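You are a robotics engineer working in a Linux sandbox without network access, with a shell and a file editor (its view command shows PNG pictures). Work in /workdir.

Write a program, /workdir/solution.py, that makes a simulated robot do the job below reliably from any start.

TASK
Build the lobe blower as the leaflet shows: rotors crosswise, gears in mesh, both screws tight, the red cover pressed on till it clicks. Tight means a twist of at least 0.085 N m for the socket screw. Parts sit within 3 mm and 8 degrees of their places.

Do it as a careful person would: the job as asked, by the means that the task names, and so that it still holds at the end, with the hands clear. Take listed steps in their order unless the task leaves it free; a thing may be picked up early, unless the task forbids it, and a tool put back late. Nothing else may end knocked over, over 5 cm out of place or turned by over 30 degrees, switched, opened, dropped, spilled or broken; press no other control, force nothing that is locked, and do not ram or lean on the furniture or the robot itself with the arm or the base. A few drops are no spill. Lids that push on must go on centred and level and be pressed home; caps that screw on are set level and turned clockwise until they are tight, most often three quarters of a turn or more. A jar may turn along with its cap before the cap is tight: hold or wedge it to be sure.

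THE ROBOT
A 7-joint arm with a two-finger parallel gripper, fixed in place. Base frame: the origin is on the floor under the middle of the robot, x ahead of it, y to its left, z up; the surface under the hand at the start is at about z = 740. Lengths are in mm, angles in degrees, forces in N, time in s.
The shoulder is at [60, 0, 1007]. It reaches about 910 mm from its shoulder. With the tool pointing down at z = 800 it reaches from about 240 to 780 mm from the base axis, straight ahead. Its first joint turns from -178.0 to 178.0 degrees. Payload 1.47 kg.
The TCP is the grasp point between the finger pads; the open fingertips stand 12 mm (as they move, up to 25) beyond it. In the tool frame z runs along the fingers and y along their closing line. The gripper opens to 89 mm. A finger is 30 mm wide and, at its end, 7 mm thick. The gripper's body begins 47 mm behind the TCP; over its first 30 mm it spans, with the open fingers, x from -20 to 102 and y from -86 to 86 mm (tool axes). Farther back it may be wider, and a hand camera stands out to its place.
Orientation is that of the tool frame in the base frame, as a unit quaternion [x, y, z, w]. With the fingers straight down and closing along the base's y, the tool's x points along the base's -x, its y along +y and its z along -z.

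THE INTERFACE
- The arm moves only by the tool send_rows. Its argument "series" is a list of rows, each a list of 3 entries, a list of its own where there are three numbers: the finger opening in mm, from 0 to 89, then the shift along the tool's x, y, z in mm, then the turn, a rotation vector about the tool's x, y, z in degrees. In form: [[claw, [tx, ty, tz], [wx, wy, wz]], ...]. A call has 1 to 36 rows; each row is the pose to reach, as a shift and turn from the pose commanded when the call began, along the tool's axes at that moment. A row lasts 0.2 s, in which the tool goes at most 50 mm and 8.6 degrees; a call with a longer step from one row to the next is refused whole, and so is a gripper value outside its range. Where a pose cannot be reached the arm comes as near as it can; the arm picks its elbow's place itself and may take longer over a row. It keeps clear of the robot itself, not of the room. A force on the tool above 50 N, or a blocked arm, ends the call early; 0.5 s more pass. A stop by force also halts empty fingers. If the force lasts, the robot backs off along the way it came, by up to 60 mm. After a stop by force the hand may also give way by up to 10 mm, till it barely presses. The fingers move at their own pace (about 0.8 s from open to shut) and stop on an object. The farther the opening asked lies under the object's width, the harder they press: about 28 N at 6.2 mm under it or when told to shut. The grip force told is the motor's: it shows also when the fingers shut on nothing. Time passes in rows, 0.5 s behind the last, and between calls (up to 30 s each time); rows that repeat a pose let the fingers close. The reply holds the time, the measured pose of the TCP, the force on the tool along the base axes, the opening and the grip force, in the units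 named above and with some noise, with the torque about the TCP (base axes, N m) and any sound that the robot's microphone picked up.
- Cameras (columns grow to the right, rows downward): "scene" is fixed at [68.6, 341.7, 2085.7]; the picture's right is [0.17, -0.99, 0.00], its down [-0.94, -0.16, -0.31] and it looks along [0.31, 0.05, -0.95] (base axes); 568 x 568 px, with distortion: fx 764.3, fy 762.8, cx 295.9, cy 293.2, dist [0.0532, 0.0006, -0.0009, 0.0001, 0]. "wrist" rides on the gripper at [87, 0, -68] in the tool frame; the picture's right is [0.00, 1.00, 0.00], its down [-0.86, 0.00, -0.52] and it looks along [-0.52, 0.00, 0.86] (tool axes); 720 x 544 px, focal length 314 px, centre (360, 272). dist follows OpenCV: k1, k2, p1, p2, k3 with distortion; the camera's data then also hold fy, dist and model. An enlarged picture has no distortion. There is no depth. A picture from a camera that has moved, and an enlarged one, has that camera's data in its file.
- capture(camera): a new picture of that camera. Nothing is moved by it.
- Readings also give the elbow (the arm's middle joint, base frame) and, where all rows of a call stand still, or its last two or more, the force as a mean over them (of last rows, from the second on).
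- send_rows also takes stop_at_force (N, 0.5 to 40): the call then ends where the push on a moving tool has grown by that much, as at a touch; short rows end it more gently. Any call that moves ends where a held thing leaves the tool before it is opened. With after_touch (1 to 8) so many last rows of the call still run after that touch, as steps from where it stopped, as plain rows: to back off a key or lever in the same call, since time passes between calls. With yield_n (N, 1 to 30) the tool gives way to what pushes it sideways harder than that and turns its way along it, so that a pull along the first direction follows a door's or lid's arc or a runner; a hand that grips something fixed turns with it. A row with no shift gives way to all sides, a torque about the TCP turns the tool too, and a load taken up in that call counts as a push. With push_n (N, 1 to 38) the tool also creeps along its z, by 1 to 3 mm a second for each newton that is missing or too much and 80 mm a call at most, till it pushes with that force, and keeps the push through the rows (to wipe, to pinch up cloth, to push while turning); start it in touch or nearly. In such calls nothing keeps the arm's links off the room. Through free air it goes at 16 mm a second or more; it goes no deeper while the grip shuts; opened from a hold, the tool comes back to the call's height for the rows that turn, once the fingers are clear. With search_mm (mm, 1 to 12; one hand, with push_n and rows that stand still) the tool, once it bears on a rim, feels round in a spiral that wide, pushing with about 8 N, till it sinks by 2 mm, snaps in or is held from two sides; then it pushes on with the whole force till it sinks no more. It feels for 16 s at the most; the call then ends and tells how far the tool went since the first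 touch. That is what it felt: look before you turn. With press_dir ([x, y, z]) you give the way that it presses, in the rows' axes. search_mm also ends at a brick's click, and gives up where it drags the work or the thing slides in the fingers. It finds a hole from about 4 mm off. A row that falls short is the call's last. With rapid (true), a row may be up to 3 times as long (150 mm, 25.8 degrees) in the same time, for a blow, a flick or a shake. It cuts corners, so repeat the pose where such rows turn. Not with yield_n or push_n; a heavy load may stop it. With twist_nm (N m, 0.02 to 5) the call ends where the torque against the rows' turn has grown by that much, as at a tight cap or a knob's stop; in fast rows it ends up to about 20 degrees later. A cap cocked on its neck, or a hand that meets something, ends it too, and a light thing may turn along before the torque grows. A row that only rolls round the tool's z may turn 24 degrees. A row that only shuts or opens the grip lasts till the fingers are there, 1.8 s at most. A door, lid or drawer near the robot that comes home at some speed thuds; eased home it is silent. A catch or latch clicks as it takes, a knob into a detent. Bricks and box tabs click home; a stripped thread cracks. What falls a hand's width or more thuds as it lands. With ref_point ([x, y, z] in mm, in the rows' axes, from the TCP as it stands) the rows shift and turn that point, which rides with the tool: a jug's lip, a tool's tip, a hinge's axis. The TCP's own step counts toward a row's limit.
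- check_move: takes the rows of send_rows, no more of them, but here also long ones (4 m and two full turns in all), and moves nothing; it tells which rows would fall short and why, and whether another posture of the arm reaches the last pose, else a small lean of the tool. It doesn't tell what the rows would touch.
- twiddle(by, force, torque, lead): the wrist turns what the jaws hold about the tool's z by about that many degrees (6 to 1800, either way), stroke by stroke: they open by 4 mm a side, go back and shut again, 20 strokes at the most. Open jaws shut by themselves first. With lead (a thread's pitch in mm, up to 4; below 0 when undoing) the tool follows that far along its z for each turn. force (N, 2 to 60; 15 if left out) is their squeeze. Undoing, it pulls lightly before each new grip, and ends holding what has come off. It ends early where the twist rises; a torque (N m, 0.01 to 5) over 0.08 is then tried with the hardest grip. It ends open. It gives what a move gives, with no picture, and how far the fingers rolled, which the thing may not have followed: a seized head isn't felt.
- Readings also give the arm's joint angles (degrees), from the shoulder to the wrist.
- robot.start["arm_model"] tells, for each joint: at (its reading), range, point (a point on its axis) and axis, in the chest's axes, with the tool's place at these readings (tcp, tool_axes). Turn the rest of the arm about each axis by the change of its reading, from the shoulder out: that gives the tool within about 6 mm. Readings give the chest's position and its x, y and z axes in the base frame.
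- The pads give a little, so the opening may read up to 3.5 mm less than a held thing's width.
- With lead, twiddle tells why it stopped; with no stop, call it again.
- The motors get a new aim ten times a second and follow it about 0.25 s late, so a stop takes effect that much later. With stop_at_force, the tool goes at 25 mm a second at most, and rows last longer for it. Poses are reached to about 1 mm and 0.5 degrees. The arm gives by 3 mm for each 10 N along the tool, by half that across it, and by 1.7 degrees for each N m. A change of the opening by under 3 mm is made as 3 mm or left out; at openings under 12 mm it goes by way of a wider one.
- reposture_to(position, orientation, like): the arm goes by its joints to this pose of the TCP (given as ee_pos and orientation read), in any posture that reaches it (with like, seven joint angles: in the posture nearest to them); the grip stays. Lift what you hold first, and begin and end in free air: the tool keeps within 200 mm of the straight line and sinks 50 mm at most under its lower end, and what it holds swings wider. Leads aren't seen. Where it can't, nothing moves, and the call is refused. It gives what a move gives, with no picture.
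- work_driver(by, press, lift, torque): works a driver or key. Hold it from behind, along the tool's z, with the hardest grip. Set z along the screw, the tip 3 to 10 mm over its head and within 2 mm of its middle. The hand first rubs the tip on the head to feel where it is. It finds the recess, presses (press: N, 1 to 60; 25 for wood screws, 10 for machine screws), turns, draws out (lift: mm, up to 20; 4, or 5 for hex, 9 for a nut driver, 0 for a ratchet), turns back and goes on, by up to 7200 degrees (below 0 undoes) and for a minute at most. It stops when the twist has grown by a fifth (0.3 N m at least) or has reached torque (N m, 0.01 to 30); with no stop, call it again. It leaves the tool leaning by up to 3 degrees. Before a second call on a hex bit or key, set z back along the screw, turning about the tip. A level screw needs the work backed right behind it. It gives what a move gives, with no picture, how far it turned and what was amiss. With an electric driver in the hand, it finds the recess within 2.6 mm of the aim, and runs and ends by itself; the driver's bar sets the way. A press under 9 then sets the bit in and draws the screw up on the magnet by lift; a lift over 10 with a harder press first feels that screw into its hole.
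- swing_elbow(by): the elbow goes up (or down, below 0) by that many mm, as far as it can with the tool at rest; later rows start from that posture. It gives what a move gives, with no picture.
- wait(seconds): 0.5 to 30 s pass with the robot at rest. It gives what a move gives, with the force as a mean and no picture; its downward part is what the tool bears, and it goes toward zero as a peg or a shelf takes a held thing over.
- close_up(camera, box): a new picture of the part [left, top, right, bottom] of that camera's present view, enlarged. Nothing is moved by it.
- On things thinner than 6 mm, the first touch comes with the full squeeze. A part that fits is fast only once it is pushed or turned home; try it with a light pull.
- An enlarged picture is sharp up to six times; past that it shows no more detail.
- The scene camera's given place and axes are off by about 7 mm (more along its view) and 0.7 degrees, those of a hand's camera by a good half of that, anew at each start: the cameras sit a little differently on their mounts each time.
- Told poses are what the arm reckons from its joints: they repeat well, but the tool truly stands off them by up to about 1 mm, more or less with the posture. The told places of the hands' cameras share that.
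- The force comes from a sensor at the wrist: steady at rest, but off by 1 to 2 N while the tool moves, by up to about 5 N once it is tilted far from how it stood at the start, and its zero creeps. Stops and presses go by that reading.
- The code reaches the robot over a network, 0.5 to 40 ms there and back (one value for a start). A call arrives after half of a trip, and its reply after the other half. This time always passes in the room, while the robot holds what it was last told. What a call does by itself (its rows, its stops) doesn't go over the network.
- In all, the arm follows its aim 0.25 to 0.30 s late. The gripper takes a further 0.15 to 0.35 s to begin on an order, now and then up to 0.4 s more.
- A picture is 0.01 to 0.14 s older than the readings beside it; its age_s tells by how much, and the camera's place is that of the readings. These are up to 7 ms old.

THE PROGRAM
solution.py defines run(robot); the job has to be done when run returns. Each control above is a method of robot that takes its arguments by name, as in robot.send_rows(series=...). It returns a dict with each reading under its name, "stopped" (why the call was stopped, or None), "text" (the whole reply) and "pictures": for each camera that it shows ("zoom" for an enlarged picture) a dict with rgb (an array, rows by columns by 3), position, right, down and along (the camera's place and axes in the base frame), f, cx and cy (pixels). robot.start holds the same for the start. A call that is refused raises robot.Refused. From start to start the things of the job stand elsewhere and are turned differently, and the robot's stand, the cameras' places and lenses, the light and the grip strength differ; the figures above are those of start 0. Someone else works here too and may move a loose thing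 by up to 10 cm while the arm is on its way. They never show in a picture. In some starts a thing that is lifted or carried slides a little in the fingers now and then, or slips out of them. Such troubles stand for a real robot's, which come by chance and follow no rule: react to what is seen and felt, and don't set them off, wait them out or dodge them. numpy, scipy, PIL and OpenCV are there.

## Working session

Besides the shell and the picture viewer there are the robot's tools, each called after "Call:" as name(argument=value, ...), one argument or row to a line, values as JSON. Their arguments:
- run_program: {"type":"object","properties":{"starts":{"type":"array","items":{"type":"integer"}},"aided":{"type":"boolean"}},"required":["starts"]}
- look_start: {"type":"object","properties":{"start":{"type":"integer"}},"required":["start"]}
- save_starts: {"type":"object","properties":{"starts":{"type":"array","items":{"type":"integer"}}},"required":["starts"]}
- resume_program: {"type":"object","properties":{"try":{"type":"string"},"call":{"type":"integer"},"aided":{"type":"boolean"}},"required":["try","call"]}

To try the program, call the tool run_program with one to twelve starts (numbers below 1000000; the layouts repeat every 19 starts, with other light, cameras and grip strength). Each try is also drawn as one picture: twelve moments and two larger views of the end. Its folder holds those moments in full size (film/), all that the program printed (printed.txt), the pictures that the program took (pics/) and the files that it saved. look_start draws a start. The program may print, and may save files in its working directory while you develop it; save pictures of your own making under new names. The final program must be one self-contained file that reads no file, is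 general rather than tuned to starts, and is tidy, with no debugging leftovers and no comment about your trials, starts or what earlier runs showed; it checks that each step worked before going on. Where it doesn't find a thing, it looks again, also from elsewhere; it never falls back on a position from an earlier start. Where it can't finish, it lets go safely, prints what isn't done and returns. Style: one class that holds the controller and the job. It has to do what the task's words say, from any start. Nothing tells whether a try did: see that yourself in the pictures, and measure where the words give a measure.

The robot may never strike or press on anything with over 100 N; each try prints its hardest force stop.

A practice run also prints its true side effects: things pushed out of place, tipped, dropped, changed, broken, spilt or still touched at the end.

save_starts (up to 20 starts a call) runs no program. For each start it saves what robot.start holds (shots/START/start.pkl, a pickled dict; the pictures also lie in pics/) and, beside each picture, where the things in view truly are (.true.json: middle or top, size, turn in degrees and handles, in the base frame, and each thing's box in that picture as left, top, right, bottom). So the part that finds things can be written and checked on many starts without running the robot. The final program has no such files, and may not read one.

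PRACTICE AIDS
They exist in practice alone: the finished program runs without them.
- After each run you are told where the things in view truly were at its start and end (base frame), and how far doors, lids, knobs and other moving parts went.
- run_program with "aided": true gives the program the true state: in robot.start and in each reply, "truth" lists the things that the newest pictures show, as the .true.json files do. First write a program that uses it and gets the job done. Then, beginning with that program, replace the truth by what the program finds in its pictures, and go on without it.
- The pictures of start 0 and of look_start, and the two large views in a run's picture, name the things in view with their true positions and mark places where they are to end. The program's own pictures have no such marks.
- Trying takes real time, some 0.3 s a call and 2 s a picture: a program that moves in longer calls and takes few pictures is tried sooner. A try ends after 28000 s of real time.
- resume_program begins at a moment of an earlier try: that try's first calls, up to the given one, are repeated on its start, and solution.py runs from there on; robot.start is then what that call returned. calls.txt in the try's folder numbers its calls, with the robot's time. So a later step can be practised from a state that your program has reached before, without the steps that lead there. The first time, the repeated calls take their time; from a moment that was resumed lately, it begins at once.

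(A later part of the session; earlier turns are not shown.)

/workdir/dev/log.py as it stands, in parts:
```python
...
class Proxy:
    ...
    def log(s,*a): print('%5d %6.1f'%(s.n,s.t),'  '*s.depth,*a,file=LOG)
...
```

Call:
run_program(
  starts=[0,2,3,4,5,7],
  aided=true,
)

```text
start 0: the program ran to its end; ended at 1599 s after 800 calls; force stops 0; side effects: none; picture: runs/024_start0/film.png
truly, at the start (base frame, mm): blower base plate middle [445.0, 297.0, 752.0], turned 134.0 degrees; rotor casing middle [272.0, 377.0, 758.0], turned 134.0 degrees; head plate middle [515.0, 123.0, 749.0], turned 152.0 degrees; sealed bearing middle [391.0, 631.0, 747.0], turned -65.0 degrees; sealed bearing middle [144.0, 577.0, 747.0], turned -161.0 degrees; dowel pin middle [375.0, 573.0, 781.0], turned -45.0 degrees; lobe rotor middle [278.0, 555.0, 785.0], turned -110.0 degrees; timing gear middle [610.0, 22.0, 748.0], turned 64.0 degrees; sealed bearing middle [487.0, 647.0, 747.0], turned -121.0 degrees; sealed bearing middle [428.0, 743.0, 747.0], turned 142.0 degrees; dowel pin middle [403.0, 544.0, 781.0], turned -45.0 degrees; lobe rotor middle [322.0, 433.0, 785.0], turned -138.0 degrees; timing gear middle [613.0, 285.0, 748.0], turned 166.0 degrees; socket screw middle [704.0, 258.0, 775.0], turned -45.0 degrees; socket screw middle [732.0, 230.0, 775.0], turned -45.0 degrees; gear cover middle [525.0, 442.0, 759.0], turned 46.0 degrees
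truly, at the end (base frame, mm): 
rotor ok 172; dowel ok 86; screw FAIL there is no place to put the screw; key FAIL there is no way to take the key; bearing ok 132

start 2: the program ran to its end; ended at 1588 s after 810 calls; force stops 0; side effects: lb upper1 on the floor; picture: runs/024_start2/film.png
truly, at the start (base frame, mm): blower base plate middle [449.0, 283.0, 752.0], turned -108.0 degrees; rotor casing middle [244.0, 398.0, 758.0], turned -62.0 degrees; head plate middle [607.0, -51.0, 749.0], turned 9.0 degrees; sealed bearing middle [365.0, 377.0, 747.0], turned -45.0 degrees; sealed bearing middle [317.0, 199.0, 747.0], turned 147.0 degrees; dowel pin middle [339.0, 467.0, 781.0], turned -45.0 degrees; lobe rotor middle [53.0, 542.0, 785.0], turned 12.0 degrees; timing gear middle [637.0, 91.0, 748.0], turned 32.0 degrees; sealed bearing middle [101.0, 417.0, 747.0], turned -97.0 degrees; sealed bearing middle [169.0, 506.0, 747.0], turned -146.0 degrees; dowel pin middle [368.0, 438.0, 781.0], turned -45.0 degrees; lobe rotor middle [292.0, 635.0, 785.0], turned -122.0 degrees; timing gear middle [755.0, -77.0, 748.0], turned -166.0 degrees; socket screw middle [668.0, 152.0, 775.0], turned -45.0 degrees; socket screw middle [697.0, 124.0, 775.0], turned -45.0 degrees; gear cover middle [521.0, 61.0, 759.0], turned 119.0 degrees
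truly, at the end (base frame, mm): blower base plate middle [449.0, 283.0, 752.0], turned -108.0 degrees; rotor casing middle [165.0, 349.0, 758.0], turned -58.0 degrees; head plate middle [607.0, -51.0, 749.0], turned 9.0 degrees; sealed bearing middle [365.0, 377.0, 747.0], turned -45.0 degrees; sealed bearing middle [-529.0, -122.0, 11.0], turned -134.0 degrees; dowel pin middle [339.0, 467.0, 781.0], turned -45.0 degrees; lobe rotor middle [105.0, 638.0, 785.0], turned -49.0 degrees; timing gear middle [637.0, 90.0, 748.0], turned 33.0 degrees; sealed bearing middle [101.0, 417.0, 747.0], turned -97.0 degrees; sealed bearing middle [169.0, 506.0, 747.0], turned -146.0 degrees; dowel pin middle [368.0, 439.0, 781.0], turned -46.0 degrees; lobe rotor middle [292.0, 635.0, 785.0], turned -122.0 degrees; timing gear middle [755.0, -77.0, 748.0], turned -166.0 degrees; socket screw middle [668.0, 152.0, 776.0], turned -15.0 degrees; socket screw middle [697.0, 124.0, 775.0], turned -45.0 degrees; gear cover middle [521.0, 61.0, 759.0], turned 119.0 degrees
rotor ok 158; key FAIL there is no way to take the key; dowel ok 81; screw ok 422; bearing FAIL there is no way to take the bearing

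start 3: the program ran to its end; ended at 1714 s after 905 calls; force stops 0; side effects: none; picture: runs/024_start3/film.png
truly, at the start (base frame, mm): blower base plate middle [504.0, 224.0, 752.0], turned -46.0 degrees; rotor casing middle [376.0, 324.0, 758.0], turned 79.0 degrees; head plate middle [745.0, -123.0, 749.0], turned 102.0 degrees; sealed bearing middle [249.0, 625.0, 747.0], turned 146.0 degrees; sealed bearing middle [172.0, 510.0, 747.0], turned -94.0 degrees; dowel pin middle [410.0, 467.0, 781.0], turned -45.0 degrees; lobe rotor middle [168.0, 417.0, 785.0], turned 96.0 degrees; timing gear middle [551.0, 50.0, 748.0], turned 83.0 degrees; sealed bearing middle [227.0, 328.0, 747.0], turned -39.0 degrees; sealed bearing middle [274.0, 354.0, 747.0], turned 125.0 degrees; dowel pin middle [438.0, 438.0, 781.0], turned -45.0 degrees; lobe rotor middle [348.0, 645.0, 785.0], turned 2.0 degrees; timing gear middle [673.0, -42.0, 748.0], turned -163.0 degrees; socket screw middle [739.0, 152.0, 775.0], turned -45.0 degrees; socket screw middle [767.0, 124.0, 775.0], turned -45.0 degrees; gear cover middle [566.0, 394.0, 759.0], turned -94.0 degrees
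truly, at the end (base frame, mm): blower base plate middle [504.0, 224.0, 752.0], turned -46.0 degrees; rotor casing middle [376.0, 324.0, 758.0], turned 79.0 degrees; head plate middle [745.0, -123.0, 749.0], turned 102.0 degrees; sealed bearing middle [249.0, 625.0, 747.0], turned 146.0 degrees; sealed bearing middle [172.0, 510.0, 747.0], turned -94.0 degrees; dowel pin middle [410.0, 467.0, 781.0], turned -45.0 degrees; lobe rotor middle [168.0, 417.0, 785.0], turned 96.0 degrees; timing gear middle [551.0, 50.0, 748.0], turned 83.0 degrees; sealed bearing middle [227.0, 328.0, 747.0], turned -39.0 degrees; sealed bearing middle [634.0, 281.0, 747.0], turned 44.0 degrees; dowel pin middle [438.0, 438.0, 781.0], turned 151.0 degrees; lobe rotor middle [348.0, 645.0, 785.0], turned 2.0 degrees; timing gear middle [673.0, -42.0, 748.0], turned -163.0 degrees; socket screw middle [739.0, 152.0, 775.0], turned -45.0 degrees; socket screw middle [767.0, 124.0, 775.0], turned -92.0 degrees; gear cover middle [566.0, 394.0, 759.0], turned -94.0 degrees
screw ok 756; bearing ok 85; dowel ok 733

start 4: the program ran to its end; ended at 1737 s after 821 calls; force stops 0; side effects: lb upper2 on the floor; picture: runs/024_start4/film.png
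truly, at the start (base frame, mm): blower base plate middle [469.0, -6.0, 752.0], turned 96.0 degrees; rotor casing middle [388.0, 214.0, 758.0], turned 23.0 degrees; head plate middle [314.0, -200.0, 749.0], turned -119.0 degrees; sealed bearing middle [321.0, 363.0, 747.0], turned 109.0 degrees; sealed bearing middle [412.0, 328.0, 747.0], turned 135.0 degrees; dowel pin middle [520.0, 240.0, 781.0], turned -90.0 degrees; lobe rotor middle [295.0, 313.0, 785.0], turned 165.0 degrees; timing gear middle [501.0, -139.0, 748.0], turned 76.0 degrees; sealed bearing middle [648.0, 308.0, 747.0], turned -14.0 degrees; sealed bearing middle [337.0, 34.0, 747.0], turned -80.0 degrees; dowel pin middle [520.0, 200.0, 781.0], turned -90.0 degrees; lobe rotor middle [645.0, 377.0, 785.0], turned 46.0 degrees; timing gear middle [290.0, -47.0, 748.0], turned -92.0 degrees; socket screw middle [530.0, -215.0, 775.0], turned -90.0 degrees; socket screw middle [530.0, -255.0, 775.0], turned -90.0 degrees; gear cover middle [453.0, -320.0, 759.0], turned 92.0 degrees
truly, at the end (base frame, mm): blower base plate middle [469.0, -6.0, 752.0], turned 96.0 degrees; rotor casing middle [388.0, 214.0, 758.0], turned 23.0 degrees; head plate middle [314.0, -200.0, 749.0], turned -119.0 degrees; sealed bearing middle [321.0, 363.0, 747.0], turned 109.0 degrees; sealed bearing middle [412.0, 328.0, 747.0], turned 135.0 degrees; dowel pin middle [520.0, 240.0, 781.0], turned -90.0 degrees; lobe rotor middle [295.0, 313.0, 785.0], turned 165.0 degrees; timing gear middle [494.0, -140.0, 748.0], turned 69.0 degrees; sealed bearing middle [648.0, 308.0, 747.0], turned -14.0 degrees; dowel pin middle [520.0, 200.0, 781.0], turned -90.0 degrees; lobe rotor middle [645.0, 377.0, 785.0], turned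 46.0 degrees; timing gear middle [290.0, -47.0, 748.0], turned -92.0 degrees; socket screw middle [530.0, -216.0, 776.0], turned -59.0 degrees; socket screw middle [530.0, -255.0, 776.0], turned -91.0 degrees; gear cover middle [453.0, -320.0, 759.0], turned 92.0 degrees; hex key middle [349.0, -465.0, 747.0], turned -159.0 degrees
bearing FAIL there is no way to take the bearing; key FAIL there is no place to put the key

start 5: the program ran to its end; ended at 1662 s after 899 calls; force stops 0; side effects: none; picture: runs/024_start5/film.png
truly, at the start (base frame, mm): blower base plate middle [457.0, 210.0, 752.0], turned 26.0 degrees; rotor casing middle [264.0, 379.0, 758.0], turned 28.0 degrees; head plate middle [671.0, -82.0, 749.0], turned 43.0 degrees; sealed bearing middle [324.0, 614.0, 747.0], turned -56.0 degrees; sealed bearing middle [374.0, 352.0, 747.0], turned 28.0 degrees; dowel pin middle [304.0, 502.0, 781.0], turned -45.0 degrees; lobe rotor middle [378.0, 511.0, 785.0], turned -101.0 degrees; timing gear middle [522.0, 30.0, 748.0], turned -178.0 degrees; sealed bearing middle [194.0, 303.0, 747.0], turned -169.0 degrees; sealed bearing middle [122.0, 464.0, 747.0], turned 66.0 degrees; dowel pin middle [332.0, 474.0, 781.0], turned -45.0 degrees; lobe rotor middle [313.0, 263.0, 785.0], turned 164.0 degrees; timing gear middle [566.0, 118.0, 748.0], turned -154.0 degrees; socket screw middle [633.0, 187.0, 775.0], turned -45.0 degrees; socket screw middle [661.0, 159.0, 775.0], turned -45.0 degrees; gear cover middle [333.0, 112.0, 759.0], turned 117.0 degrees
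truly, at the end (base frame, mm): blower base plate middle [457.0, 210.0, 752.0], turned 26.0 degrees; rotor casing middle [264.0, 379.0, 758.0], turned 28.0 degrees; head plate middle [671.0, -82.0, 749.0], turned 43.0 degrees; sealed bearing middle [381.0, 376.0, 747.0], turned 10.0 degrees; dowel pin middle [304.0, 502.0, 781.0], turned 75.0 degrees; lobe rotor middle [378.0, 511.0, 785.0], turned -101.0 degrees; timing gear middle [522.0, 30.0, 748.0], turned -178.0 degrees; sealed bearing middle [122.0, 464.0, 747.0], turned 66.0 degrees; dowel pin middle [332.0, 474.0, 781.0], turned -45.0 degrees; lobe rotor middle [499.0, 395.0, 785.0], turned 12.0 degrees; timing gear middle [566.0, 118.0, 748.0], turned -154.0 degrees; socket screw middle [633.0, 187.0, 776.0], turned -101.0 degrees; socket screw middle [661.0, 159.0, 775.0], turned -45.0 degrees; gear cover middle [333.0, 112.0, 759.0], turned 117.0 degrees; leaflet middle [601.0, 583.0, 873.0], turned -40.0 degrees; hex key middle [707.0, 113.0, 802.0], turned 44.0 degrees
screw ok 342; key ok 478; dowel ok 310; rotor ok 382

start 7: the program ran to its end; ended at 1658 s after 1231 calls; force stops 0; side effects: none; picture: runs/024_start7/film.png
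truly, at the start (base frame, mm): blower base plate middle [504.0, 306.0, 752.0], turned 70.0 degrees; rotor casing middle [270.0, 318.0, 758.0], turned -125.0 degrees; head plate middle [354.0, 176.0, 749.0], turned 8.0 degrees; sealed bearing middle [315.0, 571.0, 747.0], turned 56.0 degrees; sealed bearing middle [91.0, 447.0, 747.0], turned 88.0 degrees; dowel pin middle [304.0, 502.0, 781.0], turned -45.0 degrees; lobe rotor middle [430.0, 432.0, 785.0], turned -20.0 degrees; timing gear middle [484.0, 91.0, 748.0], turned 113.0 degrees; sealed bearing middle [239.0, 204.0, 747.0], turned -92.0 degrees; sealed bearing middle [68.0, 617.0, 747.0], turned -125.0 degrees; dowel pin middle [332.0, 474.0, 781.0], turned -45.0 degrees; lobe rotor middle [367.0, 642.0, 785.0], turned 165.0 degrees; timing gear middle [660.0, -154.0, 748.0], turned -48.0 degrees; socket screw middle [633.0, 187.0, 775.0], turned -45.0 degrees; socket screw middle [661.0, 159.0, 775.0], turned -45.0 degrees; gear cover middle [528.0, 10.0, 759.0], turned -131.0 degrees
truly, at the end (base frame, mm): blower base plate middle [504.0, 306.0, 752.0], turned 70.0 degrees; rotor casing middle [270.0, 318.0, 758.0], turned -125.0 degrees; head plate middle [354.0, 176.0, 749.0], turned 8.0 degrees; sealed bearing middle [315.0, 571.0, 747.0], turned 56.0 degrees; sealed bearing middle [91.0, 447.0, 747.0], turned 88.0 degrees; dowel pin middle [304.0, 502.0, 781.0], turned -45.0 degrees; lobe rotor middle [430.0, 432.0, 785.0], turned -20.0 degrees; timing gear middle [484.0, 91.0, 748.0], turned 113.0 degrees; sealed bearing middle [160.0, 351.0, 747.0], turned -98.0 degrees; sealed bearing middle [68.0, 617.0, 747.0], turned -125.0 degrees; dowel pin middle [332.0, 474.0, 781.0], turned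 -45.0 degrees; lobe rotor middle [367.0, 642.0, 785.0], turned 165.0 degrees; timing gear middle [660.0, -154.0, 748.0], turned -48.0 degrees; socket screw middle [633.0, 187.0, 776.0], turned -46.0 degrees; socket screw middle [661.0, 158.0, 776.0], turned -42.0 degrees; gear cover middle [528.0, 10.0, 759.0], turned -131.0 degrees
bearing ok 86; key FAIL the key doesn't go in
```

```bash
cd /workdir; cat > dev/lf.sh <<'E'
#!/bin/bash
# usage: lf.sh run pattern-from pattern-to [maxlines] [width]
awk "/$2/{f=1} f{print} f&&/$3/{exit}" /workdir/runs/$1/log.txt | grep -v -e '^ *[0-9]* *[0-9.]* *> find' | sed -e 's/stopped in row/row/; s/: the force on the tool changed by as much.*F \[/ guard F [/; s/  */ /g; s/np.float64//g; s/RuntimeError//; s/\[ /[/g; s/ \]/]/g' | head -${4:-40} | cut -c1-${5:-160}
E
chmod +x dev/lf.sh; dev/lf.sh 024_start0 "DROP screw" "RESULT" 30; echo; dev/lf.sh 024_start0 "DROP key" "RESULT" 12;  echo; dev/lf.sh 024_start2 "DROP key" "RESULT" 12
```

```text
 214 401.0 DROP screw 0
 214 401.0 > back_off 
 235 441.7 make_out 4 pic 57 [552. 298. 739.] 87:7.7(0.84) 87:7.7(0.84) 87:7.4(0.75)
 235 441.7 recognise_part screw True [577.4 273.76 743.31 -135.6 87.16] TRUE d=[-0.2 0.4 -0.8] dyaw=0.0 tilt=87/87.2 z=[-5. 12.] cpu 31
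 235 441.7 choose_grasp screw (10, (0, 0, 58), 40) op 18 fits False tilt 0 pinch [-13. -0. -2.5] r 585 
 243 474.3 measure_grip True pic 58 [0.58, 0.53, 0.62] [-1.4 0.1 1.2] [0.1 -1.8 -0.1] op 9.4 TRUE d=[0.3 0.1 -0.5] dyaw=0.0 tilt=88/85.4 z=[100. 117.] 
 243 474.3 > park 
 244 474.3 measure_grip True pic 59 [0.59, 0.62, 0.84] [-9.6 -0.3 8.5] [0. -7.8 -0.] op 9.4 TRUE d=[1. -1. 8.] dyaw=0.0 tilt=88/77.5 z=[100. 117.] 
 246 480.9 spot screw hole True pic 60 [0.91] [731.29 229.86 772.36 0. 0.] 
 249 485.4 measure_grip True pic 61 [0.65, 0.65, 0.61] [-0.5 -0. 0.4] [0. 0.2 0.1] op 9.4 TRUE d=[-5.8 6.8 0.5] dyaw=0.0 tilt=10/0.2 z=[40. 103.] 
 257 495.1 press z 31.1 short 3.4 F [1.3 -0.4 9.]/6 op 9.4 
 262 500.7 press z 31.1 short 3.5 F [1.8 -0.6 7.5]/6 op 9.4 
 267 506.3 press z 31.0 short 3.5 F [1.3 0.1 6.8]/6 op 9.4 
 272 512.0 press z 30.9 short 3.2 F [1. -1.4 7.]/6 op 9.4 
 277 517.6 press z 30.6 short 3.3 F [1.7 -0.5 6.5]/6 op 9.4 
 282 523.2 press z 30.9 short 3.2 F [0.8 -0.9 7.]/6 op 9.4 
 287 528.8 press z 30.7 short 3.2 F [1.4 -0.1 6.9]/6 op 9.4 
 292 534.4 press z 30.5 short 2.9 F [1.6 0. 7.]/6 op 9.4 
 297 539.9 press z 30.1 short 2.6 F [1.2 -0.1 7.1]/6 op 9.4 
 302 545.5 press z 30.1 short 2.7 F [1.8 -0.7 7.2]/6 op 9.4 
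 307 551.1 press z 30.0 short 2.4 F [1.9 -0.6 7.]/6 op 9.4 
 312 556.7 press z 29.8 short 2.3 F [0.7 -1.4 6.8]/6 op 9.4 
 317 562.2 press z 29.5 short 2.1 F [1.4 -1. 6.9]/6 op 9.4 
 322 567.8 press z 29.3 short 1.7 F [2. -0.6 6.2]/6 op 9.4 
 327 573.4 press z 29.2 short 1.7 F [1.6 -0.9 7.3]/6 op 9.4 
 333 580.2 press z 28.4 short 0.8 F [2.3 -1.7 8.6]/6 op 9.4 
 334 581.6 STOP send_rows row 4 guard F [-0.5, -1.3, -0.3]
 336 584.0 press z 25.4 short 21.7 F [2.5 -1.5 4.9]/4 op 9.4 
 338 586.0 RAISE park ("the screw doesn't come down")
 338 586.0 PRINT Trying again, as the screw doesn't come down.

 512 848.5 DROP key 0
 512 848.5 > back_off 
 534 893.8 make_out 4 pic 107 [804. 341. 754.] 180:7.1(0.61) 180:7.0(0.61) 180:7.0(0.61)
 544 932.5 make_out 4 pic 111 [771. 344. 841.] 0:6.1(0.81) 180:5.6(0.62) 135:-2.7(0.28)
 549 968.9 make_out 2 pic 113 [758. 346. 883.] 21:-2.5(0.14) 70:-3.1(0.13) 0:-3.2(0.10)
 559 993.6 make_out 4 pic 117 [754. 236. 874.] 179:-3.5(0.22) 88:-4.0(0.07) 1:-4.2(0.17)
 570 1036.4 make_out 4 pic 121 [796. 304. 829.] 180:6.7(0.68) 5:-4.7(0.16) 178:-4.9(0.20)
 581 1073.2 make_out 4 pic 125 [774. 283. 811.] 12:-1.2(0.31) 0:-5.0(0.09) 70:-5.3(0.10)
 581 1073.2 recognise_part key True [804.7 341.84 855.17 -122.32 179.84] cpu 191
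 581 1073.2 RAISE choose_grasp ('there is no way to take the key')
 581 1073.2 PRINT Trying again, as there is no way to take the key.
 581 1073.2 > back_off 

 129 275.1 DROP key 0
 129 275.1 > back_off 
 150 324.1 make_out 4 pic 42 [631. 280. 751.] 180:10.0(0.69) 180:10.0(0.69) 180:10.0(0.69)
 150 324.1 recognise_part key True [630.78 280.36 854.7 74.3 179.82] cpu 51
 150 324.1 RAISE choose_grasp ('there is no way to take the key')
 150 324.1 PRINT Trying again, as there is no way to take the key.
 150 324.1 > back_off 
 153 358.6 RAISE choose_grasp ('there is no way to take the key')
 153 358.6 PRINT Trying again, as there is no way to take the key.
 153 358.6 > back_off 
 156 370.1 RAISE choose_grasp ('there is no way to take the key')
 156 370.1 PRINT Trying again, as there is no way to take the key.
```

```bash
cd /workdir; ls; wc -l src/*.py; ls dev
```

```text
dev
pics
runs
shots
solution.py
src
src_022
start0
   247 src/a_geom.py
   135 src/b_models.py
   195 src/c_vision.py
   394 src/d_search.py
   308 src/e_class.py
   237 src/f_look.py
   393 src/g_job.py
     4 src/h_run.py
  1913 total
ba.py
build.sh
d13.py
dbg.py
dry.py
e1.py
e2.py
e3.py
e4.py
e5.py
eye5.pkl
f1.py
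f2.py
f3.py
g1.py
g2.py
k1.py
kin_t.py
lf.sh
lg.sh
lib0.py
lie.py
lie2.py
log.py
meas.py
meas2.py
mont.py
off.py
p1.py
pv.py
q1.py
r1.py
r2.py
rdry.py
s0.py
s1.py
s2.py
s3.py
s4.py
slips.py
sub.py
t1.py
t2.py
t3.py
t4.py
t5.py
v0.py
x1.py
x2.py
x3.py
x4.py
x5.py
x6.py
x7.py
x8.py
x9.py
xlib.py
```

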